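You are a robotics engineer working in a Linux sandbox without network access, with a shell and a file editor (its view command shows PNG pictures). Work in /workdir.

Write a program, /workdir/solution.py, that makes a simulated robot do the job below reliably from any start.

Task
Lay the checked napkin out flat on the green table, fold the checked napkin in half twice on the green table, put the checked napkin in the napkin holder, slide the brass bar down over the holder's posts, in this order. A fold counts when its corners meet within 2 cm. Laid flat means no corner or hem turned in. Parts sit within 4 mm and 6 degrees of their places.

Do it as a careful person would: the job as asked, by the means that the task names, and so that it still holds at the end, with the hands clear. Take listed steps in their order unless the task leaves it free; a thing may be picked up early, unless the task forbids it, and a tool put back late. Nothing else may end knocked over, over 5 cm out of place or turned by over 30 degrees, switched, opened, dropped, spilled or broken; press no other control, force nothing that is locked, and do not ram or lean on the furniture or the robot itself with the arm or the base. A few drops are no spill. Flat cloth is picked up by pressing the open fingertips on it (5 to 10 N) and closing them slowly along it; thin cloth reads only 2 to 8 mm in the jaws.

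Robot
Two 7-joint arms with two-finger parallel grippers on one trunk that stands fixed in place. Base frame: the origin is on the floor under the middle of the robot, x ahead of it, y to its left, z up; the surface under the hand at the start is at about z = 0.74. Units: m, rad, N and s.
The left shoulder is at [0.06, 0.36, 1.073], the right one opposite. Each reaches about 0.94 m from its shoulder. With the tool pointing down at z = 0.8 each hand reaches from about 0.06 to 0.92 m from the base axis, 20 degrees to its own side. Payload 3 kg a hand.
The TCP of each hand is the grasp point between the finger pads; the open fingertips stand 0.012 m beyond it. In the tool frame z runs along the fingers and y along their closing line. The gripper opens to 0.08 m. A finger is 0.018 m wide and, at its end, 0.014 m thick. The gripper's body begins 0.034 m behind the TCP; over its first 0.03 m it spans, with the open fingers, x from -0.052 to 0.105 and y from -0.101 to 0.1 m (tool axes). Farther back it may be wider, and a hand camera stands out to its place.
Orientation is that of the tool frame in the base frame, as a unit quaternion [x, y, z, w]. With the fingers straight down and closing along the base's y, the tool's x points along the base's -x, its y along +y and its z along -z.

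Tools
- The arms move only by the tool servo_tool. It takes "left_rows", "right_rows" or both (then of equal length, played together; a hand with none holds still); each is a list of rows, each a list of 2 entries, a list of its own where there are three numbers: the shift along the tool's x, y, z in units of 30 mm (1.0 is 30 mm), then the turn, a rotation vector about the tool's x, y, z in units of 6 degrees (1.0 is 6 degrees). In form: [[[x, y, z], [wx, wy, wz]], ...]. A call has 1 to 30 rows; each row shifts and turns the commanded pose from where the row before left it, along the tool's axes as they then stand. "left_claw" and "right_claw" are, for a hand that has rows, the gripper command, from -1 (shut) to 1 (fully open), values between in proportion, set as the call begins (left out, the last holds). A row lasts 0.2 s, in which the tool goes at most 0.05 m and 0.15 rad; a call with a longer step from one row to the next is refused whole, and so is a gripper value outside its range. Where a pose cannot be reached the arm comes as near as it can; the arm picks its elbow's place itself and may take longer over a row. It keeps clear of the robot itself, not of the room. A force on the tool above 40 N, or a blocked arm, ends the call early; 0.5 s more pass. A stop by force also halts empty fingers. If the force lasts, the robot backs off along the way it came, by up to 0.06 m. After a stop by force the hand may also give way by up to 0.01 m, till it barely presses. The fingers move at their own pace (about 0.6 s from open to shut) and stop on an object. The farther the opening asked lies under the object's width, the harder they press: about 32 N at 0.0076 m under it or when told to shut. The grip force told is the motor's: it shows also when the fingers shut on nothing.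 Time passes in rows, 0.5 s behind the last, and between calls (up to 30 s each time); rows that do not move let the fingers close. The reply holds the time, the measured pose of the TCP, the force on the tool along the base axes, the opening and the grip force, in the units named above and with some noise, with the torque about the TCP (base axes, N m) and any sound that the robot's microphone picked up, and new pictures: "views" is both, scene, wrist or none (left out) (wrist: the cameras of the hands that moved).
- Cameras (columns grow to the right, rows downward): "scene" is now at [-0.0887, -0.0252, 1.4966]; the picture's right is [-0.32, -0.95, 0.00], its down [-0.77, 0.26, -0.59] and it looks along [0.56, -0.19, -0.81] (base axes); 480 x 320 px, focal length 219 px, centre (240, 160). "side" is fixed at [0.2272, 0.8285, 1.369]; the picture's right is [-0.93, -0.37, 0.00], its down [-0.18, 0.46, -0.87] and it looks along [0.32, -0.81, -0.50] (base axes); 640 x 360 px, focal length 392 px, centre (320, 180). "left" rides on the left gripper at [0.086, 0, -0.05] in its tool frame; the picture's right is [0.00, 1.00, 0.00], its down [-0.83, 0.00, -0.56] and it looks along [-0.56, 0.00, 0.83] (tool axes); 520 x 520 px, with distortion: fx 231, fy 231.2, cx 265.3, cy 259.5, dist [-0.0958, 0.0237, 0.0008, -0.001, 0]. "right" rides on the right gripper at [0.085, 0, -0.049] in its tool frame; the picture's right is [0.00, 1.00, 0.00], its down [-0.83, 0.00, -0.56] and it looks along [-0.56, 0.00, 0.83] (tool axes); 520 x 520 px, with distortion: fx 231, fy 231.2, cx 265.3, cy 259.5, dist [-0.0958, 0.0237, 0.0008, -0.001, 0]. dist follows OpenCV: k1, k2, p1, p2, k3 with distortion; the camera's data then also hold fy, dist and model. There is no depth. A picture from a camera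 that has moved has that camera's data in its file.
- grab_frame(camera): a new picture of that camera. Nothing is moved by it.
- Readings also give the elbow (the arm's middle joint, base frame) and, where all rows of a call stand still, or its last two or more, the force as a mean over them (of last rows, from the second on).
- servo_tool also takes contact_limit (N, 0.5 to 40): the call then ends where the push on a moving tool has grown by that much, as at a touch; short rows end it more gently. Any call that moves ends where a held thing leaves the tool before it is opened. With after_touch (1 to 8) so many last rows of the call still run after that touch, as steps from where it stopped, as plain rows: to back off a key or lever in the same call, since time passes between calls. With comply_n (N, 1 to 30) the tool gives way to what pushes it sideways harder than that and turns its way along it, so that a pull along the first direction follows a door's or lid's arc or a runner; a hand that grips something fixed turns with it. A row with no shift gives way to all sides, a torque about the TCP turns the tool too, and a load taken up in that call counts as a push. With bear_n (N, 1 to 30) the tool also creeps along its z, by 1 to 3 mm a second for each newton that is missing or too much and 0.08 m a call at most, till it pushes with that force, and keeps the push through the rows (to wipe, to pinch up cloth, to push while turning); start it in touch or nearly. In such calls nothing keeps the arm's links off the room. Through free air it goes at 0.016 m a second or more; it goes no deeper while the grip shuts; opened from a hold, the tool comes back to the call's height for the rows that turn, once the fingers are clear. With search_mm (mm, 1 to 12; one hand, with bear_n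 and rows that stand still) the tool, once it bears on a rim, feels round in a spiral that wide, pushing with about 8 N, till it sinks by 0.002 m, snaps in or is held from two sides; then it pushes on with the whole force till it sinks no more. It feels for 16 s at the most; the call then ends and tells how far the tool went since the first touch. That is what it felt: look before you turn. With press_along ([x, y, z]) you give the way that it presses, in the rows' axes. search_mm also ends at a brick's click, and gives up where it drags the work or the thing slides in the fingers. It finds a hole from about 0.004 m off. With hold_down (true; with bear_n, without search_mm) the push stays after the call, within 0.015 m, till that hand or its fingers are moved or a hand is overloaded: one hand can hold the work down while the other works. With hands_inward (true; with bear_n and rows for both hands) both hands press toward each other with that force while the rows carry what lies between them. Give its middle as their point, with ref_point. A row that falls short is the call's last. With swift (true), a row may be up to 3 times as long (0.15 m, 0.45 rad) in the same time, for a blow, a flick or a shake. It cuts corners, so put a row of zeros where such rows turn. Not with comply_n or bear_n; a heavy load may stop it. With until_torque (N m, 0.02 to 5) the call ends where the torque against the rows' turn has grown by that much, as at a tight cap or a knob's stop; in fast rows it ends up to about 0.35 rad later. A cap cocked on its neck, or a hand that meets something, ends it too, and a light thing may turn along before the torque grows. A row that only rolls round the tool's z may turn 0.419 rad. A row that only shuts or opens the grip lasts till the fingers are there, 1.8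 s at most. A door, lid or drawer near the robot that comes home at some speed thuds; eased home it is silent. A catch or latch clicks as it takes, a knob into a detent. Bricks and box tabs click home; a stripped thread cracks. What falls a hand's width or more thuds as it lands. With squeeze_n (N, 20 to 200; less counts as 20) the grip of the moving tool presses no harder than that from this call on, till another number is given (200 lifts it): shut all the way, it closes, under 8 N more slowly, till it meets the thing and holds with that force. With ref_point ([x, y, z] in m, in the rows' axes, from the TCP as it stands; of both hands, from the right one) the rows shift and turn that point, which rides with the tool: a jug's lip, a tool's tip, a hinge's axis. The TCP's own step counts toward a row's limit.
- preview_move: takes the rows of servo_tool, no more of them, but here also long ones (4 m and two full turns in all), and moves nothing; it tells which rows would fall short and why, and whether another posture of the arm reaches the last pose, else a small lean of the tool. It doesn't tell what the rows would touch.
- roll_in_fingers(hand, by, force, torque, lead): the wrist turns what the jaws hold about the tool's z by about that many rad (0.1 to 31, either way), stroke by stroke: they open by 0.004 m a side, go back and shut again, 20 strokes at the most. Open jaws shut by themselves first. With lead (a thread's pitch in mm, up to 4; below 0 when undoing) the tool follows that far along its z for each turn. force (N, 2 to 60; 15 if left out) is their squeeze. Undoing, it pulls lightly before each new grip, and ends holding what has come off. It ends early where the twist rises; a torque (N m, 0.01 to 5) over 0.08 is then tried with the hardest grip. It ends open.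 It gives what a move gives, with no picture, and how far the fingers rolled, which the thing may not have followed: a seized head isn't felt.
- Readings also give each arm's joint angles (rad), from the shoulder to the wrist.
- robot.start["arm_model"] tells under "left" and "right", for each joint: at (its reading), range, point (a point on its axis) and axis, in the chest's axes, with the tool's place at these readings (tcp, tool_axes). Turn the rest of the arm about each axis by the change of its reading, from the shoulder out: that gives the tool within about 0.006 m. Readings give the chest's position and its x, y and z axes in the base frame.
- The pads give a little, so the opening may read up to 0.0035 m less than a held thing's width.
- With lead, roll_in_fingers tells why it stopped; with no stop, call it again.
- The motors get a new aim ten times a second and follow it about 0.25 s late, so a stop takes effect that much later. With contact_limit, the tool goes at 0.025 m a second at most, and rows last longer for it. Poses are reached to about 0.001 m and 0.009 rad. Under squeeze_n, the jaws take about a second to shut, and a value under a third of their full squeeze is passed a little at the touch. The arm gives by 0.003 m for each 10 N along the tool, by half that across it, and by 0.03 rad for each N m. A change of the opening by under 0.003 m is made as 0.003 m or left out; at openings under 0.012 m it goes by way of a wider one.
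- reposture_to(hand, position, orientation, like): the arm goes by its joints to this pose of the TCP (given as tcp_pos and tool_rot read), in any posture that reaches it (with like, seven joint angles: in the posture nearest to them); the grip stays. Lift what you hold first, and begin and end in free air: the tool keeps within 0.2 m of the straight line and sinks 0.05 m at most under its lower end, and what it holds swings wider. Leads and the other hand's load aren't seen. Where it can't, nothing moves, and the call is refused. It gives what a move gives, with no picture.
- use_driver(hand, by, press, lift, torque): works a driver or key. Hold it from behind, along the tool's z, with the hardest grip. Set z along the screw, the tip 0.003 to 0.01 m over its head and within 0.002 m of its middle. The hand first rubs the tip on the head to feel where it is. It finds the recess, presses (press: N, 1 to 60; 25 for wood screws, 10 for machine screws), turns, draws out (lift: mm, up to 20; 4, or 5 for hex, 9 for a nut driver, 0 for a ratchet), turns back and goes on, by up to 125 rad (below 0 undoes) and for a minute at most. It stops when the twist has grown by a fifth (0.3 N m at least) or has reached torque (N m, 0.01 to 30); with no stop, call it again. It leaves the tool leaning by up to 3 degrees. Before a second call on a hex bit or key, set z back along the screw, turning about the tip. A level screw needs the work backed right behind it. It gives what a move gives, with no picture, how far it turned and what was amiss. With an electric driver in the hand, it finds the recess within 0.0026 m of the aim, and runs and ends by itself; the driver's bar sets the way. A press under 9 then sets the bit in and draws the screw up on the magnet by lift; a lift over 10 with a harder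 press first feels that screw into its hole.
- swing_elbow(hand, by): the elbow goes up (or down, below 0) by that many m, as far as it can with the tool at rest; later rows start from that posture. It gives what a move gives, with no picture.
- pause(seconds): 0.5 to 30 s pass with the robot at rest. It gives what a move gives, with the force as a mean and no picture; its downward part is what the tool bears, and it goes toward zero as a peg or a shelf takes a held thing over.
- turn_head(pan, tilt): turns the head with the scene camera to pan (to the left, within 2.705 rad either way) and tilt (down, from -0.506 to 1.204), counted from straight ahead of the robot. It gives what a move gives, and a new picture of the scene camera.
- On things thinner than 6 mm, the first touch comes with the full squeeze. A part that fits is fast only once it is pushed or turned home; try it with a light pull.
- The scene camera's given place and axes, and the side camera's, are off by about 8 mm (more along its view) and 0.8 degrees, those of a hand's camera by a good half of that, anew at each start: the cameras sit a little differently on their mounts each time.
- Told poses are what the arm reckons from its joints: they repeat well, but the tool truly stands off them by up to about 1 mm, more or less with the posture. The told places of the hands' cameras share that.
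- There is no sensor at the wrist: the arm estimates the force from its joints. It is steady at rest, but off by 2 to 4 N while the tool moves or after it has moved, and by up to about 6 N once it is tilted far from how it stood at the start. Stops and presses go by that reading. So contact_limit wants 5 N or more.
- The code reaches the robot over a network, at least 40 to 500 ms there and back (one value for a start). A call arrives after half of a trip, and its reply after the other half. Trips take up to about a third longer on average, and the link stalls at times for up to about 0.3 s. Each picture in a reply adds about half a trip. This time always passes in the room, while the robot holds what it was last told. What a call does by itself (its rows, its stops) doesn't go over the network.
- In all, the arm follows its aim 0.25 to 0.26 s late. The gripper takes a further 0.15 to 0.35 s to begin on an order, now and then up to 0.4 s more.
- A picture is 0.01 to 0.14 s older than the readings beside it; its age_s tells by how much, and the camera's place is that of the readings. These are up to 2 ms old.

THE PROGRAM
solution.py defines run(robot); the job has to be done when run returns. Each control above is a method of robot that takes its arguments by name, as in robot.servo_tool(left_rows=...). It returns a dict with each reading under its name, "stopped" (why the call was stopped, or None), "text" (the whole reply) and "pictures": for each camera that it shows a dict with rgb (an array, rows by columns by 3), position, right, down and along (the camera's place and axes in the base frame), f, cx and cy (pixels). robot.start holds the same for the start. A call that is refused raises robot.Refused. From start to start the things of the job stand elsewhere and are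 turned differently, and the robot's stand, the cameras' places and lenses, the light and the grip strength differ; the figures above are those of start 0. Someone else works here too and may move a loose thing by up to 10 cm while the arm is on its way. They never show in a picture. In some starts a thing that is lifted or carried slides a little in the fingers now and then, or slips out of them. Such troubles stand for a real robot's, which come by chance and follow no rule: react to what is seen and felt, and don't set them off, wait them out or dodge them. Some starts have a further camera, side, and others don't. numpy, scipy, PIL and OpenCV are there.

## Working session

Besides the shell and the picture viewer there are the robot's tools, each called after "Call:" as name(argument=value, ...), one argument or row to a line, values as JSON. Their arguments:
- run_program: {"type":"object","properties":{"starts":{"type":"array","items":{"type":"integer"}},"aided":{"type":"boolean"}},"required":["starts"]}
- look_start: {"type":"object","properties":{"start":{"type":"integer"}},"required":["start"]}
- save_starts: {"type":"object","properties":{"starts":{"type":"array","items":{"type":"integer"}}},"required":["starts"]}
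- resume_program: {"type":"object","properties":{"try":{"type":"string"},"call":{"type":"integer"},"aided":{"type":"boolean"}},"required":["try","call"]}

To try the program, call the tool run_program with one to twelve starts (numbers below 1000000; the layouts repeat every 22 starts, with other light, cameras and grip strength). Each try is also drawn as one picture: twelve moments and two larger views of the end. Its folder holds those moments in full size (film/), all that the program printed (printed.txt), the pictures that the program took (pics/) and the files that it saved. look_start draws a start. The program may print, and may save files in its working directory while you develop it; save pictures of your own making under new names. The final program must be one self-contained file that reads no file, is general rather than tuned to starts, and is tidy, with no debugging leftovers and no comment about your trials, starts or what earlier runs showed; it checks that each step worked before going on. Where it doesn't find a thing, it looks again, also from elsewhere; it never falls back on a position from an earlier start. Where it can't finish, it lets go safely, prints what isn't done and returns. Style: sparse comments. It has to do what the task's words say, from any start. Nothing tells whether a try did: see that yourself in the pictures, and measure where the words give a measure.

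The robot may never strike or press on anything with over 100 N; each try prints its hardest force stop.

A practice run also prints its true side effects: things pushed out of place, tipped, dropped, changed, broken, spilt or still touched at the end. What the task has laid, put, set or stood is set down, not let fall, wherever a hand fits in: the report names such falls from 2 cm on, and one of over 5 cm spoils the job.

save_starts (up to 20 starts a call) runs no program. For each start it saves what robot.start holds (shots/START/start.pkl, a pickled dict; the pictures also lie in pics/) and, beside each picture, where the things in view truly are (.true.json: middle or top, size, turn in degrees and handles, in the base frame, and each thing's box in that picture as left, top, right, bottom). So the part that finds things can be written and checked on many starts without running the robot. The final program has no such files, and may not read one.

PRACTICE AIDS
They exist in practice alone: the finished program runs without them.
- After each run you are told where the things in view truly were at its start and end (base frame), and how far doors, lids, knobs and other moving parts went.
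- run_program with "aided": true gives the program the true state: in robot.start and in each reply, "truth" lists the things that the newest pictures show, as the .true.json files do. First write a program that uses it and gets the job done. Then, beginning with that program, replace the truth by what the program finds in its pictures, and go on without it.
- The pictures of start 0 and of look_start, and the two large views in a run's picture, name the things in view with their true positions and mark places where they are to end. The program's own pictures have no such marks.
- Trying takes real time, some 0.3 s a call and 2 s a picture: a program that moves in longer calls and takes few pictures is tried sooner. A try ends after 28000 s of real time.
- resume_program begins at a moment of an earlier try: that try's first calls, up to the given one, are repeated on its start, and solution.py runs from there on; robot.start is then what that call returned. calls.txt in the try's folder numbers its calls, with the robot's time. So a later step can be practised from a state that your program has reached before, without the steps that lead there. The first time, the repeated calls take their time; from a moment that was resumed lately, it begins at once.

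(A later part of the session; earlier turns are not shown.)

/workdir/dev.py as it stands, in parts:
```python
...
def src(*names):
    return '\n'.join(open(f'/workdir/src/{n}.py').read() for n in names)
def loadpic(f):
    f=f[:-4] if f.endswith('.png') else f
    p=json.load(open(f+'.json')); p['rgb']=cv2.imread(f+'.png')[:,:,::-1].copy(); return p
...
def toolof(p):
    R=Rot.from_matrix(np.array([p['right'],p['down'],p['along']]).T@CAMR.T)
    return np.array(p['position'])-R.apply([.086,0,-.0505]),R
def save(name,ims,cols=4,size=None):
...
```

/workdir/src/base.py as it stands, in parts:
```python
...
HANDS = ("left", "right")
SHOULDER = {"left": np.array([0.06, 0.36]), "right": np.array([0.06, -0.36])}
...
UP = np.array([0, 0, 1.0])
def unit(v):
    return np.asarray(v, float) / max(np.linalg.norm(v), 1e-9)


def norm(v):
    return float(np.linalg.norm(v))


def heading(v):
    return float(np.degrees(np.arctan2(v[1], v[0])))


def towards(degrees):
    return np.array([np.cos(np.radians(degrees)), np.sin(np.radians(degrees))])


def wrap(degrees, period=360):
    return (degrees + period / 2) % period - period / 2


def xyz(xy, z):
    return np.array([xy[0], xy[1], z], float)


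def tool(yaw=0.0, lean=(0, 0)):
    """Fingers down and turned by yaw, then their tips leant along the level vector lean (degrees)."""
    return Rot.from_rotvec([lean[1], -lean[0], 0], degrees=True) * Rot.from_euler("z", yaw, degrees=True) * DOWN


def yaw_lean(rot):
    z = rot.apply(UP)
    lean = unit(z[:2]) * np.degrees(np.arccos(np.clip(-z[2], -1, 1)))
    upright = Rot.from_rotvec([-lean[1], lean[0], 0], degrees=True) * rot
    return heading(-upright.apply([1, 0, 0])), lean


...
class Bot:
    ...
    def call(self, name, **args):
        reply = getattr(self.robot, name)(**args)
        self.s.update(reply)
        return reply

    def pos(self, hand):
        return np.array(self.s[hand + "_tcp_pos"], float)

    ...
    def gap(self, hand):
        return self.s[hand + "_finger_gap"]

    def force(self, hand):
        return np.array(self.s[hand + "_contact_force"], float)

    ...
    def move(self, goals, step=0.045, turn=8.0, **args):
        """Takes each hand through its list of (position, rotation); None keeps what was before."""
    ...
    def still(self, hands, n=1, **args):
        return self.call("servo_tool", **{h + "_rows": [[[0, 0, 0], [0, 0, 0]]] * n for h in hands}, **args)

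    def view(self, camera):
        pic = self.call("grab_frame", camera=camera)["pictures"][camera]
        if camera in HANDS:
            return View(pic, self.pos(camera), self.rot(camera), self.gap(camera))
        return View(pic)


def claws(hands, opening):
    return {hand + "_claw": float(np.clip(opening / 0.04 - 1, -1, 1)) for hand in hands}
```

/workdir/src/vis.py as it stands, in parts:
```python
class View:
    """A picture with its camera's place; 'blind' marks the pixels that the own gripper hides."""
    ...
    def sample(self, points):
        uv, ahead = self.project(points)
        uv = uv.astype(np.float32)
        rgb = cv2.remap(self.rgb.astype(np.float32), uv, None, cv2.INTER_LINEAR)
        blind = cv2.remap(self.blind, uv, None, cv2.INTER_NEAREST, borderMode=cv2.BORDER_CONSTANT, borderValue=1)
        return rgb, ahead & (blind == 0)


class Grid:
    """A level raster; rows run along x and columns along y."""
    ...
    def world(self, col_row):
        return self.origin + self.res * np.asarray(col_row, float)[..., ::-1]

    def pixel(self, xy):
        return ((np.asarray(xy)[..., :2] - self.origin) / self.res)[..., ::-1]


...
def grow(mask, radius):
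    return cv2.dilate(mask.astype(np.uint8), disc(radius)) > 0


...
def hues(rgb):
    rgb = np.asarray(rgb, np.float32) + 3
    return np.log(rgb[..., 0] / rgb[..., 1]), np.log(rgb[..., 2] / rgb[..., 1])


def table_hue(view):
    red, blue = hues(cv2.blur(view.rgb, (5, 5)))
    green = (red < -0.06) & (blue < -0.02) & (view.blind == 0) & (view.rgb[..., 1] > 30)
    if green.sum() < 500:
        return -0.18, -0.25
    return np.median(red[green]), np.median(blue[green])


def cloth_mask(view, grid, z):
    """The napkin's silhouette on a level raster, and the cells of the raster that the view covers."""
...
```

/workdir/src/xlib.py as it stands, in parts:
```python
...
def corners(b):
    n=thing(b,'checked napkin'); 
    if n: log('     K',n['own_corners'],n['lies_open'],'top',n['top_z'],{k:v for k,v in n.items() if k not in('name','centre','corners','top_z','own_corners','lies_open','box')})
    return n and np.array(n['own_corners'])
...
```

View /workdir/v/a.png

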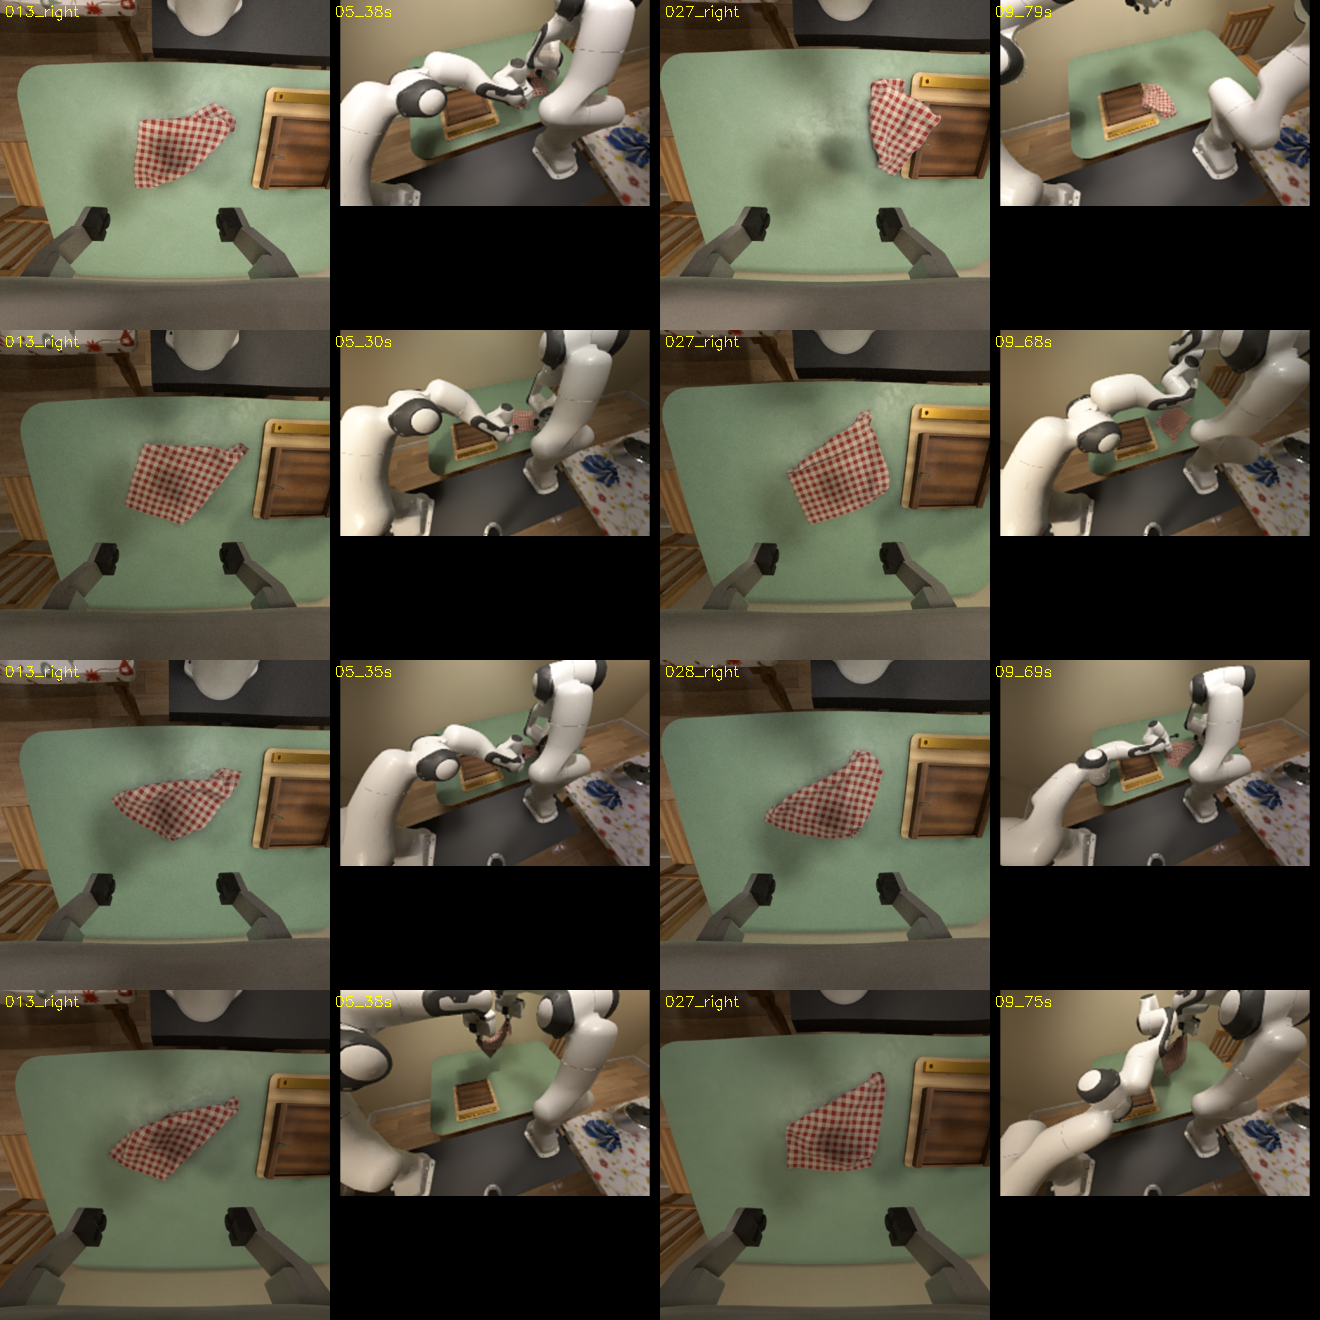

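```bash
cd /workdir; cat > src/shape.py <<'E'


SIDE = 0.335


class Outline:
    """The napkin's silhouette as a closed line (anticlockwise, 2 mm steps), with the run of its checks."""

    def __init__(self, view, centre, z, size=(0.7, 0.9)):
        self.grid = grid = Grid(centre, size, 0.0015)
        self.mask, seen = cloth_mask(view, grid, z)
        self.area = self.mask.sum() * grid.res ** 2
        self.found = self.area > 0.002
        if not self.found:
            return
        seen[[0, -1]] = seen[:, [0, -1]] = False
        self.whole = not (grow(self.mask, 2) & ~seen).any()
        self.centre = grid.xy[self.mask].mean(0)
        self.rgb = view.sample(grid.at(z))[0]
        line = max(cv2.findContours(self.mask.astype(np.uint8), cv2.RETR_EXTERNAL, cv2.CHAIN_APPROX_NONE)[0], key=len)
        line = ndimage.gaussian_filter1d(grid.world(line[:, 0]), 1.0, axis=0, mode="wrap")
        if cross(line, np.roll(line, -1, 0)).sum() < 0:
            line = line[::-1]
        line = np.vstack([line, line[:1]])
        run = np.r_[0, np.cumsum(np.linalg.norm(np.diff(line, axis=0), axis=1))]
        self.line = np.stack([np.interp(np.arange(0, run[-1], 0.002), run, c) for c in line.T], 1)
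        self.depth = cv2.distanceTransform(self.mask.astype(np.uint8), cv2.DIST_L2, 5) * grid.res
        red = np.minimum(hues(self.rgb)[0], 1.2)
        slope = ndimage.gaussian_filter(red, 1.3, order=(1, 0)) + 1j * ndimage.gaussian_filter(red, 1.3, order=(0, 1))
        weight = np.abs(slope) ** 2 * (self.depth > 0.005)
        self.weave = ndimage.gaussian_filter(weight * np.exp(4j * np.angle(slope)), 7) / (ndimage.gaussian_filter(weight, 7) + 1e-9)

    def read(self, image, xy):
        col, row = np.moveaxis(self.grid.pixel(xy), -1, 0)
        return ndimage.map_coordinates(image, [np.atleast_1d(row), np.atleast_1d(col)], order=1)

    def askew(self, xy, direction):
        """The angle between a direction and the checks at these places, in degrees."""
        return abs(wrap(np.degrees(np.angle(self.read(self.weave, xy).mean())) / 4 - heading(direction), 90))

    def tips(self):
        """The convex vertices; 'score' tells how much each looks like one of the napkin's own corners."""
        line, n = self.line, len(self.line)
        back, ahead = np.roll(line, 11, 0) - line, np.roll(line, -11, 0) - line
        angle = np.degrees(np.arctan2(cross(ahead, back), (ahead * back).sum(1))) % 360
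        tips = []
        for i in np.flatnonzero((angle <= ndimage.minimum_filter1d(angle, 19, mode="wrap")) & (angle < 158)):
            arms = [line[(i + s * np.arange(3, 19)) % n] for s in (1, -1)]
            (p, a, bend_a), (q, b, bend_b) = fit_line(arms[0]), fit_line(arms[1])
            opening = np.degrees(np.arctan2(cross(a, b), a @ b)) % 360
            at = p + a * cross(q - p, b) / cross(a, b) if 40 < opening < 140 else line[i]
            blunt = norm(at - line[i])
            at = at if blunt < 0.008 else line[i]
            inward = towards(heading(a) + opening / 2)
            skew = np.hypot(self.askew(at + 0.025 * a + 0.012 * inward, a), self.askew(at + 0.025 * b + 0.012 * inward, b))
            cost = ((opening - 90) / 20) ** 2 + (skew / 20) ** 2 + (blunt / 0.009) ** 2 + ((bend_a + bend_b) / 0.005) ** 2
            tips.append(dict(at=at, index=i, ahead=a, back=b, inward=inward, opening=opening, score=np.exp(-cost)))
        return tips


def cross(a, b):
    return a[..., 0] * b[..., 1] - a[..., 1] * b[..., 0]


def fit_line(points):
    middle = points.mean(0)
    along = np.linalg.svd(points - middle, full_matrices=False)[2][0]
    along = along if along @ (points[-1] - points[0]) > 0 else -along
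    return middle, along, np.std(cross(points - middle, along))
E
cat > t3.py <<'E'
from dev import *
exec(src('base','vis','shape'))
ims=[]
fs=[]
for r in ['005_start3','005_start5','005_start14','005_start18','006_start2','006_start3','006_start5','006_start18']:
    fs+=sorted(glob.glob(f'runs/{r}/pics/*_right.png'))[1:3]
fs+=[f'runs/004_start{s}/pics/014_right.png' for s in (2,3)]
for f in fs:
    p=loadpic(f); v=View(p,*toolof(p),.08)
    o=Outline(v,(.45,-.45),.742,(.52,.6))
    im=o.rgb.astype(np.uint8).copy()
    for t in o.tips():
        c=tuple(o.grid.pixel(t['at']).round().astype(int).tolist())
        cv2.circle(im,c,4,(0,0,255) if t['score']>.35 else (255,255,0),1); cv2.putText(im,'%.0f'%(100*t['score']),(c[0]+5,c[1]),0,.5,(0,0,0),1)
    ims.append(im)
save('a',ims,6,270)
E
python3 t3.py
```

```text
(no output)
```

View /workdir/v/a.png

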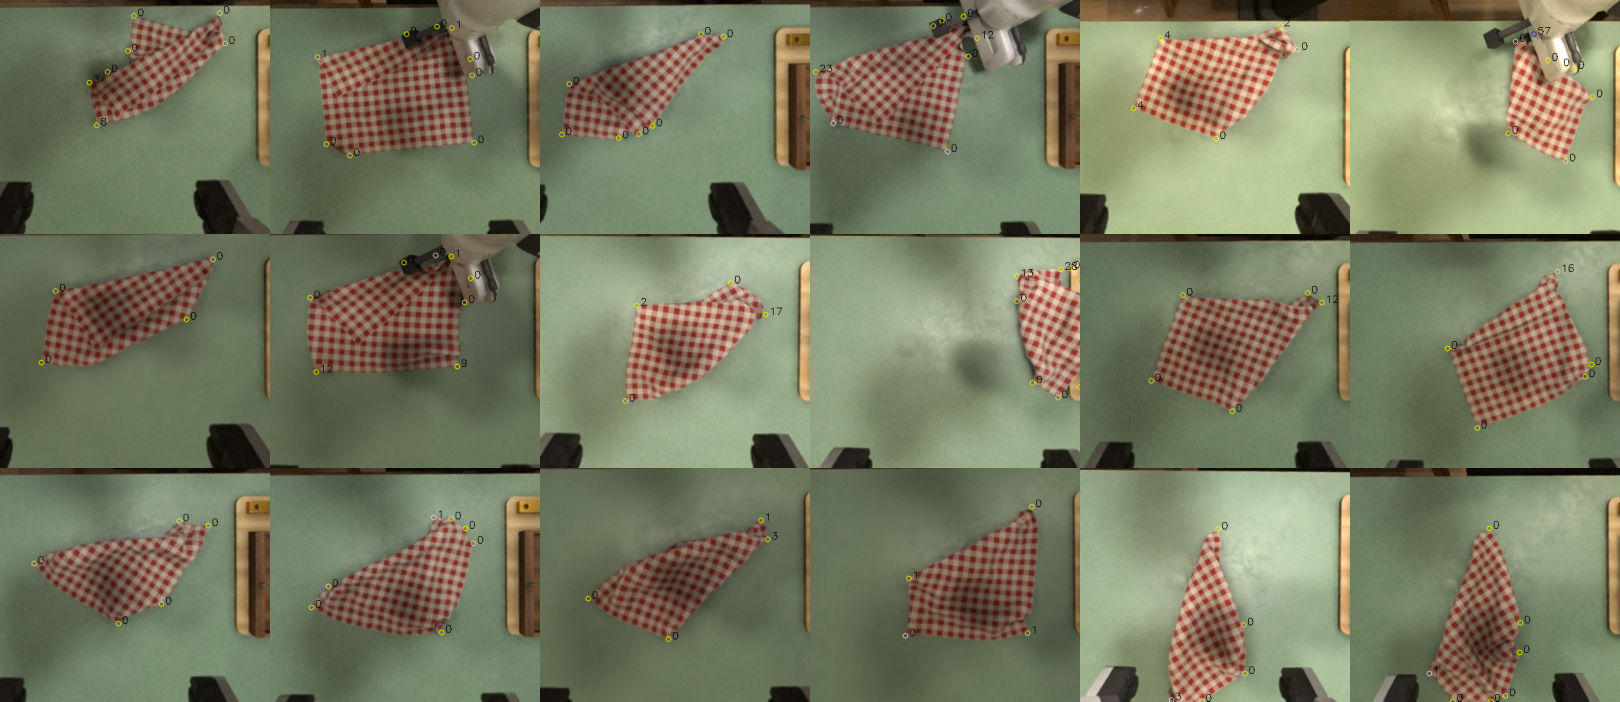

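```bash
cd /workdir; python3 - <<'E'
s=open('src/shape.py').read()
a=s.index('        red = np.minimum(hues'); b=s.index('    def read(')
s=s[:a]+'''        self.stripes = np.sqrt(np.maximum(hues(self.rgb)[0] - table_hue(view)[0] - 0.15, 0))
        xx, xy, yy = (ndimage.gaussian_filter(self.stripes, 2, order=order) for order in ((2, 0), (1, 1), (0, 2)))
        weave = (xx - yy + 2j * xy) ** 2 * (self.depth > 0.007)
        self.weave = ndimage.gaussian_filter(weave, 7) / (ndimage.gaussian_filter(np.abs(weave), 7) + 1e-12)

'''+s[b:]
open('src/shape.py','w').write(s)
E
cat >> t3.py <<'E'
p=loadpic(fs[1]); v=View(p,*toolof(p),.08); o=Outline(v,(.43,-.48),.742,(.4,.45))
hsv=np.dstack([(np.angle(o.weave)%(2*np.pi))*90/np.pi,np.abs(o.weave)*255,o.mask*255]).astype(np.uint8)
save('b',[cv2.resize(i.astype(np.float32),None,fx=1.7,fy=1.7) for i in (o.rgb,o.stripes*300,cv2.cvtColor(hsv,cv2.COLOR_HSV2RGB))],3)
a=cv2.imread('v/a.png');b=cv2.imread('v/b.png'); cv2.imwrite('v/a.png',np.vstack([a,cv2.copyMakeBorder(b,0,0,0,a.shape[1]-b.shape[1],0)]))
E
python3 t3.py
```

```text
(no output)
```

View /workdir/v/a.png

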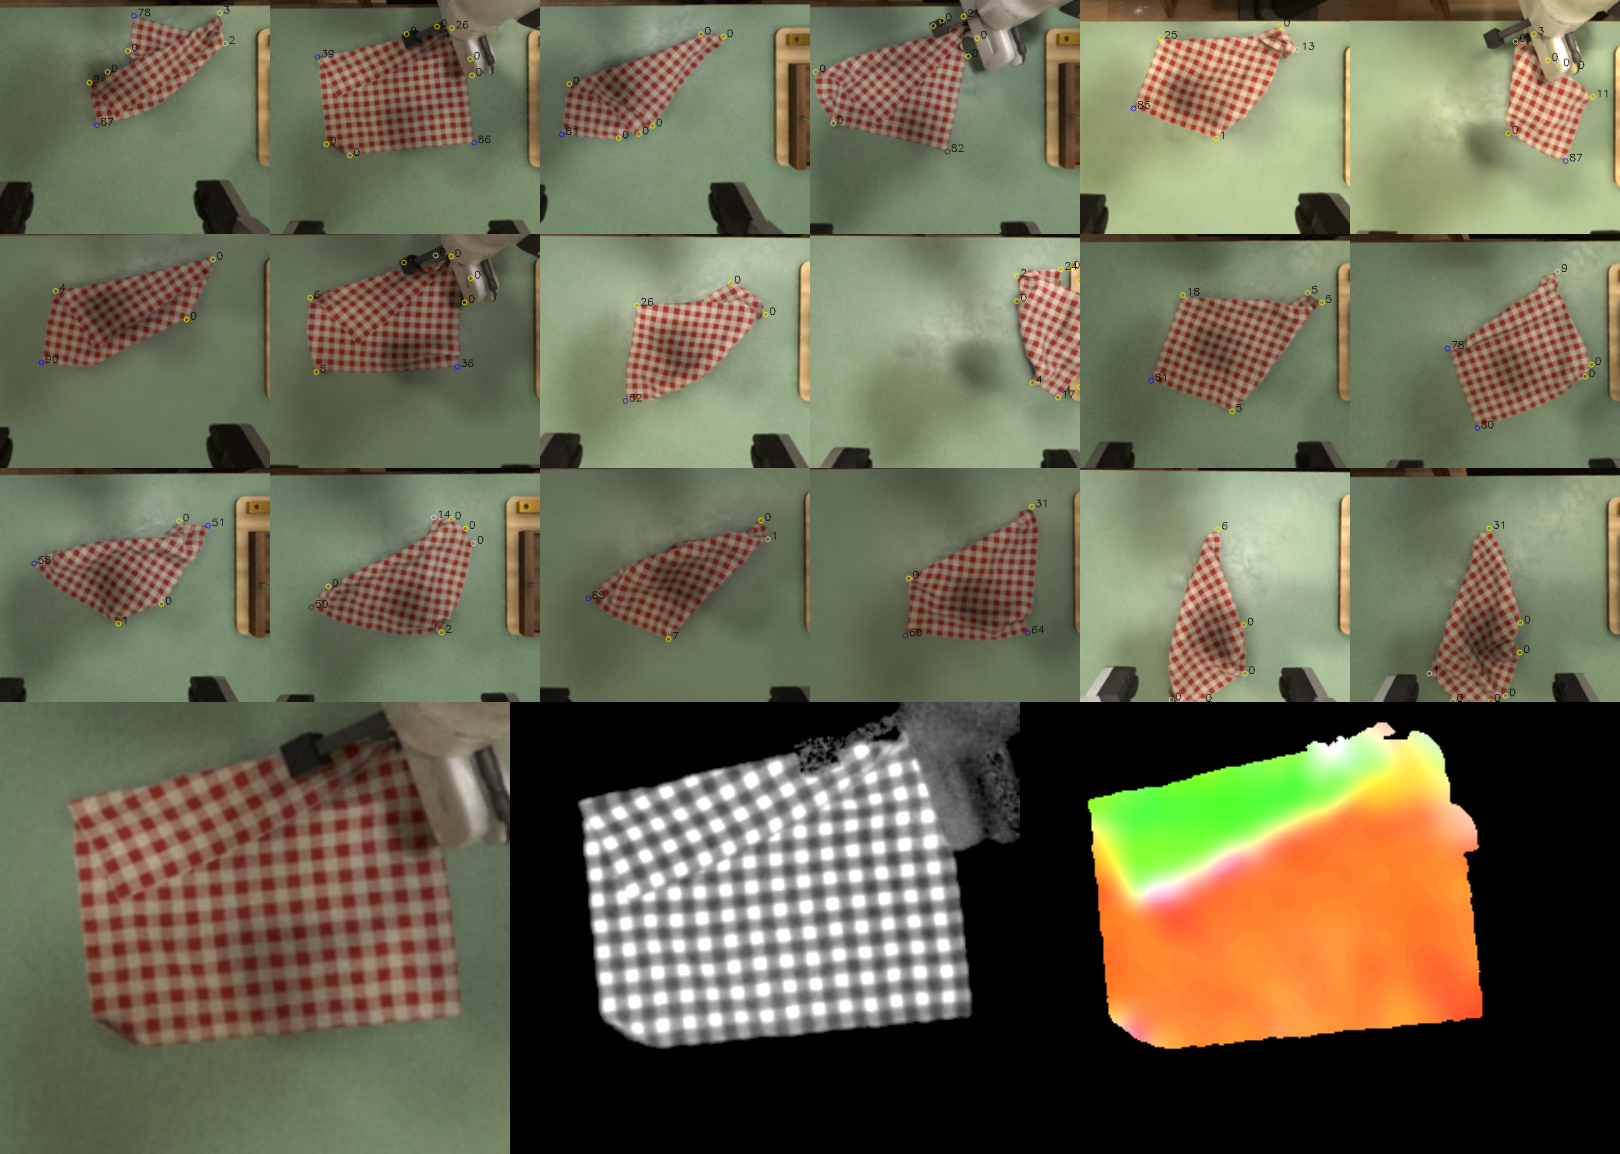

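```bash
cd /workdir; cat > src/hands.py <<'E'


def reach_lean(hand, p):
    """How far the fingers must lean outward (or, below 0, inward) for the wrist to stay within the arm's span."""
    r = norm(p[:2] - SHOULDER[hand])
    for degrees in sorted(range(-30, 51), key=abs):
        s, c = np.sin(np.radians(degrees)), np.cos(np.radians(degrees))
        if 0.245 < np.hypot(r - 0.207 * s - 0.088 * c, p[2] + 0.207 * c - 0.088 * s - 1.073) < 0.688:
            return degrees
    return None


def facing(hand, p, closing):
    """The tool's yaw that closes the jaws as nearly along this heading as the arm comfortably can at p."""
    out = heading(p[:2] - SHOULDER[hand])
    if hand == "right":
        return out + 105 + wrap(closing - 90 - out - 105, 180)
    yaw = out - 150 + wrap(closing - 90 - out + 150, 180)
    return float(np.clip(yaw, out - 186, out - (150 if reach_lean(hand, p) else 60)))


def stance(hand, p, yaw):
    """The rotation at p with this yaw, leaning about the closing line as far as the reach asks for."""
    out = unit(p[:2] - SHOULDER[hand])
    lean = reach_lean(hand, p)
    share = out @ towards(yaw)
    if abs(share) < 0.6:
        return tool(yaw, out * (45 if lean is None else lean))
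    return tool(yaw, towards(yaw) * np.clip((45 if lean is None else lean) / share, -45, 45))


def tip_at(xy, z, rot):
    """The TCP's place when the middle of the fingertips' lowest edge is at this place."""
    along, side = rot.apply(UP), rot.apply([1, 0, 0])
    return xyz(xy, z) - 0.012 * along + UP * 0.009 * abs(side[2])
E
cat > src/job.py <<'E'


class Failed(Exception):
    pass


class Job:
    def __init__(self, robot):
        self.bot = Bot(robot)
        self.table_z = 0.74

    def find_layout(self):
        board = np.array(thing(self.bot, 'slim maple board')['centre'])
        self.holder = board[:2] + [0.037, 0]
        self.front = board[0] - 0.19
        self.end = board[1] - 0.86
        self.angle = 20.0
        self.near = self.holder + [0.145, -0.185] - SIDE * towards(self.angle)
        self.last_seen = np.array(thing(self.bot, 'checked napkin')['centre'])[:2]

    def travel(self, goals, height=0.13, **args):
        """Up, across and down to the goals."""
        ways = {}
        for hand, (p, rot) in goals.items():
            here = self.bot.pos(hand)
            top = self.table_z + height
            ways[hand] = [(xyz(here, max(here[2], top)), None), (xyz(p, max(p[2], top)), rot), (p, rot)]
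        return self.bot.move(ways, **args)

    def park_left(self):
        p = xyz(self.holder + [-0.03, 0.06], self.table_z + 0.27)
        if norm(self.bot.pos("left") - p) > 0.01:
            self.travel({"left": (p, tool(-200))})
        joints = self.bot.s["left_joint angles"]
        if abs(joints[2]) > 0.5:
            self.bot.call("reposture_to", hand="left", position=p.tolist(), orientation=tool(-200).as_quat().tolist(),
                          like=[0.7, 0.1, 0, 2.0, 0, 1.0, -2.8])

    def look(self, xy, height=0.38, yaw=0.0):
        rot = tool(yaw, -16 * towards(yaw))
        self.travel({"right": (xyz(xy, self.table_z + height) - rot.apply([0.086, 0, -0.05]), rot)}, right_claw=1)
        return self.bot.view("right")

    def survey(self):
        self.park_left()
        for height in (0.38, 0.42, 0.5):
            xy = np.clip(self.last_seen, [0.36, -0.8], [0.68, 0.1])
            shape = Outline(self.look(xy, height), xy, self.table_z + 0.002)
            if shape.found:
                self.last_seen = shape.centre
                if shape.whole:
                    break
        corners(self.bot)
        return shape

    def clear_of_holder(self, p, rot):
        points = [xyz(self.holder + [x, y], self.table_z + z) for x, y, z in
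                  [(0, s * 0.119, h) for s in (-1, 1) for h in (0.05, 0.08)]
                  + [(x, s * 0.125, 0.04) for s in (-1, 1) for x in np.linspace(-0.113, 0.113, 7)]]
        x, y, z = rot.inv().apply(points - p).T
        body = (z < -0.026) & (((abs(x) < 0.06) & (abs(y) < 0.11)) | ((x > 0) & (x < 0.12) & (abs(y) < 0.045)))
        fingers = (abs(x) < 0.02) & (abs(y) < 0.06)
        return not (body | fingers).any()

    def grip(self, hand, xy, closing):
        """The fingertips' place and the rotation for a pinch on the table, or None if the hand can't get there."""
        p = xyz(xy, self.table_z + 0.012)
        lean = reach_lean(hand, p)
        if lean is None or lean > 24 or xy[0] < self.front + 0.02:
            return None
        rot = stance(hand, p, facing(hand, p, closing))
        if abs(rot.apply([0, 1, 0])[2]) > 0.03 or not self.clear_of_holder(p, rot):
            return None
        return np.array(xy), rot

    def pinch(self, grips, opening=0.04, press=7):
        bot = self.bot
        ways = {}
        for hand, (xy, rot) in grips.items():
            low = tip_at(xy, self.table_z + 0.06, rot)
            ways[hand] = (low, stance(hand, low, yaw_lean(rot)[0]))
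        self.travel(ways, **claws(grips, opening))
        bot.move({hand: (tip_at(xy, self.table_z + 0.006, rot), rot) for hand, (xy, rot) in grips.items()}, step=0.02)
        bot.still(grips, 3, bear_n=press); st(bot, 'bear')
        bot.still(grips, 1, bear_n=press, squeeze_n=40, **claws(grips, 0)); st(bot, 'shut')
        bot.move({hand: (bot.pos(hand) + 0.02 * UP, None) for hand in grips}, step=0.01); st(bot, 'lift')
        return all(bot.gap(hand) > 0.0008 for hand in grips)

    def let_go(self, hands, opening=0.05, away=(0, 0)):
        bot = self.bot
        bot.still(hands, 1, **claws(hands, opening))
        bot.move({hand: [(bot.pos(hand) + xyz(0.01 * np.array(away), 0.01), None), (bot.pos(hand) + xyz(0.02 * np.array(away), 0.05), None)]
                  for hand in hands}, step=0.02)

    def trail(self, tip):
        """Lifts the napkin by one tip and lays it down with its lowest corner trailing toward the left hand."""
        bot = self.bot
        grip = self.grip("right", tip["at"] + 0.032 * tip["inward"], heading(tip["inward"]))
        if not self.pinch({"right": grip}):
            return self.let_go(["right"])
        way = towards(-75)
        tail = self.near + [0.08, 0.01]
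        rot = tool(15 + wrap(yaw_lean(grip[1])[0] + heading(-way) - heading(tip["inward"]) - 15))
        bot.move({"right": [(bot.pos("right") + 0.2 * UP, None), (xyz(tail - 0.08 * way, self.table_z + 0.5), rot)]})
        bot.move({"right": [(xyz(tail + s * way, self.table_z + z), rot)
                            for s, z in ((-0.05, 0.42), (0.28, 0.08), (0.38, 0.03), (0.43, 0.015))]}, step=0.035); st(bot, 'trail')
        self.let_go(["right"], away=way)
        self.last_seen = tail + 0.21 * way

    def pairs(self, shape, tips):
        """Ways to hold the napkin in two hands, from one of its corners along a hem; the best comes first."""
        found = []
        line = shape.line
        for tip in tips:
            if tip["score"] < 0.3:
                continue
            for sense, hem, other in ((1, tip["ahead"], tip["back"]), (-1, tip["back"], tip["ahead"])):
                ends = [(t["at"], t["score"] * np.exp(-(wrap(heading(t["back" if sense > 0 else "ahead"]) - heading(-hem)) / 30) ** 2))
                        for t in tips] + [(p, 0) for p in line[::8]]
                for end, score in ends:
                    span, along = norm(end - tip["at"]), unit(end - tip["at"])
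                    off = sense * wrap(heading(along) - heading(hem))
                    if not (0.25 < span < SIDE + 0.015 and -25 < off < 42):
                        continue
                    inward = towards(heading(along) + sense * 90)
                    first = tip["at"] + 0.016 * hem + 0.028 * other
                    second = end - 0.016 * along + 0.028 * inward
                    if shape.read(shape.depth, second)[0] < 0.006:
                        continue
                    cost = abs(off) / 20 + (SIDE - min(span, SIDE)) / 0.08 - tip["score"] - 1.5 * score * (span > 0.29)
                    holds = [(first, heading(other)), (second, heading(inward))]
                    for left, right in (holds, holds[::-1]):
                        if abs(wrap(heading(right[0] - left[0]) + 78)) < 48:
                            found.append(dict(cost=cost, left=left, right=right, span=span, full=score > 0.3 and span > 0.29,
                                              off=max(off, 0) * (1 if left[0] is first else -0.3),
                                              body=np.sign(cross(right[0] - left[0], inward))))
        for pair in found:
            pair["grips"] = {hand: self.grip(hand, *pair[hand]) for hand in HANDS}
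        return sorted(found, key=lambda pair: pair["cost"])

    def spread(self, pair):
        """Lifts the napkin with both hands and lays it down toward the robot."""
        bot = self.bot
        if not self.pinch(pair["grips"]):
            return self.let_go(HANDS)
        chord = bot.pos("right")[:2] - bot.pos("left")[:2]
        angle = self.angle + np.clip(pair["off"], -10, 15)
        u, w = towards(angle), towards(angle - 90)
        ways = {hand: [(bot.pos(hand) + 0.12 * UP, None)] for hand in HANDS}
        for s, z in ((0.42, 0.42), (0.39, 0.32), (0.12, 0.06), (0.04, 0.025), (0.0, 0.003)):
            for hand, side in zip(HANDS, (0, norm(chord))):
                xy = self.near + (s + 0.02) * u + (0.016 + side) * w
                p = xyz(xy, self.table_z + z + 0.012)
                yaw = yaw_lean(bot.rot(hand))[0] + wrap(angle - 90 - heading(chord))
                rot = stance(hand, p, facing(hand, p, yaw + 90) if hand == "left" else yaw)
                ways[hand].append((tip_at(xy, self.table_z + z, rot), rot))
        bot.move({hand: way[:2] for hand, way in ways.items()}); st(bot, 'hang')
        bot.move({hand: way[2:] for hand, way in ways.items()}, step=0.035); st(bot, 'laid')
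        self.let_go(HANDS, away=-u)
        self.last_seen = self.near + SIDE / 2 * (u + w)

    def fetch(self, shape, pair):
        """Draws a corner over the table into the left hand's reach."""
        bot = self.bot
        xy, closing = pair["left"]
        out = unit(xy - pair["right"][0])
        for s in np.arange(0.02, 0.25, 0.01):
            goals = [xy + s * towards(heading(out) + turn) for turn in (0, -15, 15, -30, 30)]
            goals = [g for g in goals if reach_lean("left", xyz(g, self.table_z + 0.012)) is not None
                     and reach_lean("left", xyz(g, self.table_z + 0.012)) < 12 and self.grip("left", g, closing)
                     and self.grip("right", g, closing) and (g[1] < self.holder[1] - 0.185 or g[0] > self.holder[0] + 0.16)]
            if goals:
                break
        else:
            return False
        grip = self.grip("right", xy, closing)
        if not grip:
            return False
        if self.pinch({"right": grip}):
            bot.move({"right": [(xyz(goals[0], self.table_z + 0.025), None), (tip_at(goals[0], self.table_z + 0.003, grip[1]), None)]}, step=0.02)
            self.last_seen = shape.centre + goals[0] - xy
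        self.let_go(["right"])
        return True

    def flatten(self):
        for attempt in range(7):
            shape = self.survey()
            tips = shape.tips()
            log('SURVEY', attempt, 'area %.3f' % (shape.area / SIDE ** 2), [(t['at'], round(t['score'], 2)) for t in tips])
            draw(shape, tips, attempt)
            if shape.area > 0.93 * SIDE ** 2 and sum(t["score"] > 0.5 for t in tips) == 4:
                return shape
            pairs = [p for p in self.pairs(shape, tips) if p["grips"]["right"]]
            ready = [p for p in pairs if p["grips"]["left"]]
            if pairs and (not ready or pairs[0]["cost"] < ready[0]["cost"] - 1) and pairs[0]["full"] and self.fetch(shape, pairs[0]):
                log('FETCHED')
            elif ready:
                log('SPREAD', {k: v for k, v in ready[0].items() if k != 'grips'})
                self.spread(ready[0])
            else:
                tips = [t for t in tips if self.grip("right", t["at"] + 0.032 * t["inward"], heading(t["inward"]))]
                tip = max(tips, key=lambda t: t["score"] + 3 * norm(t["at"] - shape.centre))
                log('TRAIL', tip['at'])
                self.trail(tip)
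E
cat > src/xlib.py <<'E'

import time
np.set_printoptions(precision=3,suppress=True,linewidth=250,legacy='1.25')
T0=time.time()
LOG=open('log.txt','w')
def log(*a):
    print(*a,file=LOG,flush=True)
TRUTH={}
def thing(b,name):
    for t in b.s.get('truth',[]): TRUTH[t['name']]=t
    return TRUTH.get(name)
def st(b,tag):
    log(tag,'t%.0f'%b.s['t'],*[f"| {h[0]} {b.pos(h)} Fz{b.force(h)[2]} g{b.gap(h)} {b.s[h+'_grip_force']} q3,7={b.s[h+'_joint angles'][2]:.1f},{b.s[h+'_joint angles'][6]:.1f}" for h in HANDS])
def corners(b):
    l=[t for t in b.s.get('truth',[]) if t['name']=='checked napkin']
    if l:
        n=l[0]; log('     K call',NCALL[0],'real %.0f'%(time.time()-T0),n['own_corners'],n['lies_open'],'top',n['top_z'],{k:v for k,v in n.items() if k not in('name','centre','corners','top_z','own_corners','lies_open','box')} or '')
        return np.array(n['own_corners'])
_call=Bot.call
NCALL=[0]
def _logged(self,name,**a):
    r=_call(self,name,**a); NCALL[0]+=1
    extra=[l for l in r['text'].split('\n') if not l.startswith(('t:','left_','right_','chest','head','left joints allow','right joints allow','stops so far'))]
    if extra and name!='grab_frame': log('   !!',NCALL[0],name,r['t'],' / '.join(extra)[:300])
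    return r
Bot.call=_logged
NPIC=[0]
def draw(o,tips=(),tag='',extra=()):
    im=o.rgb.astype(np.uint8).copy()
    for t in tips:
        c=tuple(o.grid.pixel(t['at']).round().astype(int).tolist())
        cv2.circle(im,c,4,(0,0,255) if t['score']>.3 else (255,255,0),1); cv2.putText(im,'%.0f'%(100*t['score']),(c[0]+5,c[1]),0,.6,(0,0,0),2)
    for p in extra: cv2.drawMarker(im,tuple(o.grid.pixel(p).round().astype(int).tolist()),(0,255,255),0,9,1)
    r,c=o.grid.pixel(o.centre)[::-1]
    im=cv2.getRectSubPix(im,(380,380),(float(c),float(r)))
    cv2.imwrite('d%02d_%s.png'%(NPIC[0],tag),im[:,:,::-1]); NPIC[0]+=1
E
cat > src/e5.py <<'E'
def run(robot):
    j=Job(robot); j.find_layout(); j.flatten()
E
sed -i 's/^SIDE = 0.335/SIDE = 0.33/' src/shape.py
cat > mk.sh <<'E'
cd /workdir; cat src/base.py src/vis.py src/shape.py src/hands.py src/xlib.py src/job.py $(for n in "$@"; do echo src/$n.py; done) > solution.py; python3 -m py_compile solution.py; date
E
sh mk.sh e5; cat > t4.py <<'E'
from dev import *
os.chdir('/tmp'); exec(src('base','vis','shape','hands','xlib','job')); os.chdir('/workdir')
import time
class R: start={'truth':[{'name':'slim maple board','centre':[.405,-.02,.745]},{'name':'checked napkin','centre':[.5,-.5,.75]}]}
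j=Job(R); j.find_layout(); print(j.near)
for r in ['006_start3','006_start18']:
  for f in sorted(glob.glob(f'runs/{r}/pics/*_right.png'))[1:3]:
    p=loadpic(f); v=View(p,*toolof(p),.08); t=time.time()
    o=Outline(v,(.45,-.45),.742); P=j.pairs(o,o.tips()); print(f,time.time()-t,len(P),P and {k:v for k,v in P[0].items() if k!='grips'}, P and [g is not None for g in P[0]['grips'].values()])
for p in [(.6,-.23,.752),(.55,-.32,.752),(.3,-.4,.752),(.7,-.18,1.17)]: print(p,reach_lean('left',np.array(p)),facing('left',np.array(p),20))
E
python3 t4.py
```

```text
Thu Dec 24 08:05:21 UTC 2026
[ 0.277 -0.318]
runs/006_start3/pics/013_right.png 0.1641407012939453 15 {'cost': 1.0592970173152216, 'left': (array([ 0.407, -0.303]), -164.36917867258137), 'right': (array([ 0.495, -0.57 ]), 164.80327131926242), 'span': 0.32438385752550064, 'full': False, 'off': -10.781738610520977, 'body': -1.0} [True, True]
runs/006_start3/pics/027_right.png 0.13232660293579102 32 {'cost': -0.07299311797163788, 'left': (array([ 0.365, -0.281]), 23.72068678619044), 'right': (array([ 0.465, -0.509]), 18.39567579633007), 'span': 0.2784733121461951, 'full': False, 'off': -0.0, 'body': 1.0} [True, True]
runs/006_start18/pics/013_right.png 0.11089539527893066 9 {'cost': 0.3073787383192972, 'left': (array([ 0.366, -0.336]), 25.395908434007936), 'right': (array([ 0.487, -0.611]), 50.31035685390271), 'span': 0.34168967736519634, 'full': False, 'off': -6.974001954349208, 'body': 1.0} [True, True]
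runs/006_start18/pics/027_right.png 0.12709808349609375 40 {'cost': 0.028279614671820996, 'left': (array([ 0.31 , -0.262]), 20.759141801929673), 'right': (array([ 0.467, -0.503]), 32.52156607779379), 'span': 0.32535717304604256, 'full': False, 'off': 5.6615789802534096, 'body': 1.0} [True, True]
(0.6, -0.23, 0.752) 11 -233.53355888839457
(0.55, -0.32, 0.752) 28 -240.22392228210535
(0.3, -0.4, 0.752) 10 -250.0
(0.7, -0.18, 1.17) 33 -226.15599962491933
```

Call:
run_program(
  starts=[2,3,5,9,14,18],
  aided=true,
)

```text
start 2: the program ran to its end; ended at 181 s after 83 calls; force stops 0; side effects: none; picture: runs/007_start2/film.png
truly, at the start (base frame, m): checked napkin middle [0.547, -0.731, 0.76], its own corners [[0.65, -0.701, 0.741], [0.567, -0.777, 0.741], [0.573, -0.781, 0.778], [0.492, -0.62, 0.741]], 26% lying open; green table top [0.596, -0.3, 0.74], turned -90.0 degrees; napkin holder top [0.442, -0.02, 0.756], turned -90.0 degrees; brass bar middle [0.277, -0.02, 0.757], turned -90.0 degrees; napkin holder middle [0.442, -0.02, 0.784], turned -90.0 degrees; slim maple board middle [0.405, -0.02, 0.745], turned -90.0 degrees
truly, at the end (base frame, m): checked napkin middle [0.452, -0.606, 0.75], its own corners [[0.526, -0.454, 0.741], [0.481, -0.729, 0.759], [0.407, -0.539, 0.755], [0.474, -0.757, 0.748]], 34% lying open; green table top [0.596, -0.3, 0.74], turned -90.0 degrees; napkin holder top [0.442, -0.02, 0.756], turned -90.0 degrees; brass bar middle [0.277, -0.02, 0.757], turned -90.0 degrees; napkin holder middle [0.442, -0.02, 0.784], turned -90.0 degrees; slim maple board middle [0.405, -0.02, 0.745], turned -90.0 degrees

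start 3: the program ran to its end; ended at 196 s after 86 calls; force stops 0; side effects: none; picture: runs/007_start3/film.png
truly, at the start (base frame, m): checked napkin middle [0.598, -0.76, 0.76], its own corners [[0.698, -0.708, 0.741], [0.639, -0.82, 0.741], [0.624, -0.823, 0.756], [0.471, -0.656, 0.741]], 29% lying open; green table top [0.596, -0.3, 0.74], turned -90.0 degrees; napkin holder top [0.442, -0.02, 0.756], turned -90.0 degrees; brass bar middle [0.277, -0.02, 0.757], turned -90.0 degrees; napkin holder middle [0.442, -0.02, 0.784], turned -90.0 degrees; slim maple board middle [0.405, -0.02, 0.745], turned -90.0 degrees
truly, at the end (base frame, m): checked napkin middle [0.461, -0.577, 0.759], its own corners [[0.481, -0.614, 0.741], [0.398, -0.465, 0.741], [0.491, -0.561, 0.741], [0.505, -0.566, 0.741]], 30% lying open; green table top [0.596, -0.3, 0.74], turned -90.0 degrees; napkin holder top [0.442, -0.02, 0.756], turned -90.0 degrees; brass bar middle [0.277, -0.02, 0.757], turned -90.0 degrees; napkin holder middle [0.442, -0.02, 0.784], turned -90.0 degrees; slim maple board middle [0.405, -0.02, 0.745], turned -90.0 degrees

start 5: the program ran to its end; ended at 147 s after 85 calls; force stops 1, the hardest at 40 N; side effects: none; picture: runs/007_start5/film.png
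truly, at the start (base frame, m): checked napkin middle [0.522, -0.798, 0.762], its own corners [[0.618, -0.765, 0.741], [0.561, -0.866, 0.741], [0.542, -0.876, 0.783], [0.425, -0.684, 0.741]], 27% lying open; green table top [0.596, -0.35, 0.74], turned -90.0 degrees; napkin holder top [0.442, -0.07, 0.756], turned -90.0 degrees; brass bar middle [0.277, -0.07, 0.757], turned -90.0 degrees; napkin holder middle [0.442, -0.07, 0.784], turned -90.0 degrees; slim maple board middle [0.405, -0.07, 0.745], turned -90.0 degrees
truly, at the end (base frame, m): checked napkin middle [0.354, -0.386, 0.757], its own corners [[0.405, -0.377, 0.744], [0.333, -0.472, 0.741], [0.372, -0.428, 0.744], [0.358, -0.333, 0.742]], 26% lying open; green table top [0.596, -0.35, 0.74], turned -90.0 degrees; napkin holder top [0.442, -0.07, 0.756], turned -90.0 degrees; brass bar middle [0.277, -0.07, 0.757], turned -90.0 degrees; napkin holder middle [0.442, -0.07, 0.784], turned -90.0 degrees; slim maple board middle [0.405, -0.07, 0.745], turned -90.0 degrees

start 9: the program ran to its end; ended at 134 s after 76 calls; force stops 0; side effects: none; picture: runs/007_start9/film.png
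truly, at the start (base frame, m): checked napkin middle [0.631, -0.789, 0.763], its own corners [[0.723, -0.776, 0.747], [0.648, -0.866, 0.741], [0.667, -0.858, 0.761], [0.587, -0.676, 0.741]], 21% lying open; green table top [0.596, -0.35, 0.74], turned -90.0 degrees; napkin holder top [0.442, -0.07, 0.756], turned -90.0 degrees; brass bar middle [0.277, -0.07, 0.757], turned -90.0 degrees; napkin holder middle [0.442, -0.07, 0.784], turned -90.0 degrees; slim maple board middle [0.405, -0.07, 0.745], turned -90.0 degrees
truly, at the end (base frame, m): checked napkin middle [0.411, -0.588, 0.753], its own corners [[0.407, -0.565, 0.745], [0.492, -0.794, 0.743], [0.309, -0.535, 0.741], [0.317, -0.417, 0.741]], 42% lying open; green table top [0.596, -0.35, 0.74], turned -90.0 degrees; napkin holder top [0.442, -0.07, 0.756], turned -90.0 degrees; brass bar middle [0.277, -0.07, 0.757], turned -90.0 degrees; napkin holder middle [0.442, -0.07, 0.784], turned -90.0 degrees; slim maple board middle [0.405, -0.07, 0.745], turned -90.0 degrees

start 14: the program ran to its end; ended at 207 s after 76 calls; force stops 0; side effects: none; picture: runs/007_start14/film.png
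truly, at the start (base frame, m): checked napkin middle [0.552, -0.694, 0.764], its own corners [[0.648, -0.698, 0.741], [0.555, -0.765, 0.742], [0.533, -0.778, 0.76], [0.522, -0.577, 0.741]], 29% lying open; green table top [0.646, -0.3, 0.74], turned -90.0 degrees; napkin holder top [0.492, -0.02, 0.756], turned -90.0 degrees; brass bar middle [0.322, 0.056, 0.757], turned -104.0 degrees; napkin holder middle [0.492, -0.02, 0.784], turned -90.0 degrees; slim maple board middle [0.455, -0.02, 0.745], turned -90.0 degrees
truly, at the end (base frame, m): checked napkin middle [0.458, -0.548, 0.752], its own corners [[0.467, -0.458, 0.75], [0.36, -0.437, 0.741], [0.451, -0.56, 0.741], [0.502, -0.737, 0.741]], 43% lying open; green table top [0.646, -0.3, 0.74], turned -90.0 degrees; napkin holder top [0.492, -0.02, 0.756], turned -90.0 degrees; brass bar middle [0.322, 0.056, 0.757], turned -104.0 degrees; napkin holder middle [0.492, -0.02, 0.784], turned -90.0 degrees; slim maple board middle [0.455, -0.02, 0.745], turned -90.0 degrees

start 18: the program ran to its end; ended at 133 s after 90 calls; force stops 0; side effects: none; picture: runs/007_start18/film.png
truly, at the start (base frame, m): checked napkin middle [0.545, -0.715, 0.764], its own corners [[0.604, -0.633, 0.741], [0.605, -0.749, 0.742], [0.565, -0.757, 0.748], [0.413, -0.642, 0.741]], 27% lying open; green table top [0.596, -0.3, 0.74], turned -90.0 degrees; napkin holder top [0.442, -0.02, 0.756], turned -90.0 degrees; brass bar middle [0.277, -0.02, 0.757], turned -90.0 degrees; napkin holder middle [0.442, -0.02, 0.784], turned -90.0 degrees; slim maple board middle [0.405, -0.02, 0.745], turned -90.0 degrees
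truly, at the end (base frame, m): checked napkin middle [0.425, -0.543, 0.754], its own corners [[0.326, -0.558, 0.741], [0.449, -0.33, 0.741], [0.466, -0.489, 0.741], [0.472, -0.752, 0.741]], 39% lying open; green table top [0.596, -0.3, 0.74], turned -90.0 degrees; napkin holder top [0.442, -0.02, 0.756], turned -90.0 degrees; brass bar middle [0.277, -0.02, 0.757], turned -90.0 degrees; napkin holder middle [0.442, -0.02, 0.784], turned -90.0 degrees; slim maple board middle [0.405, -0.02, 0.745], turned -90.0 degrees
```

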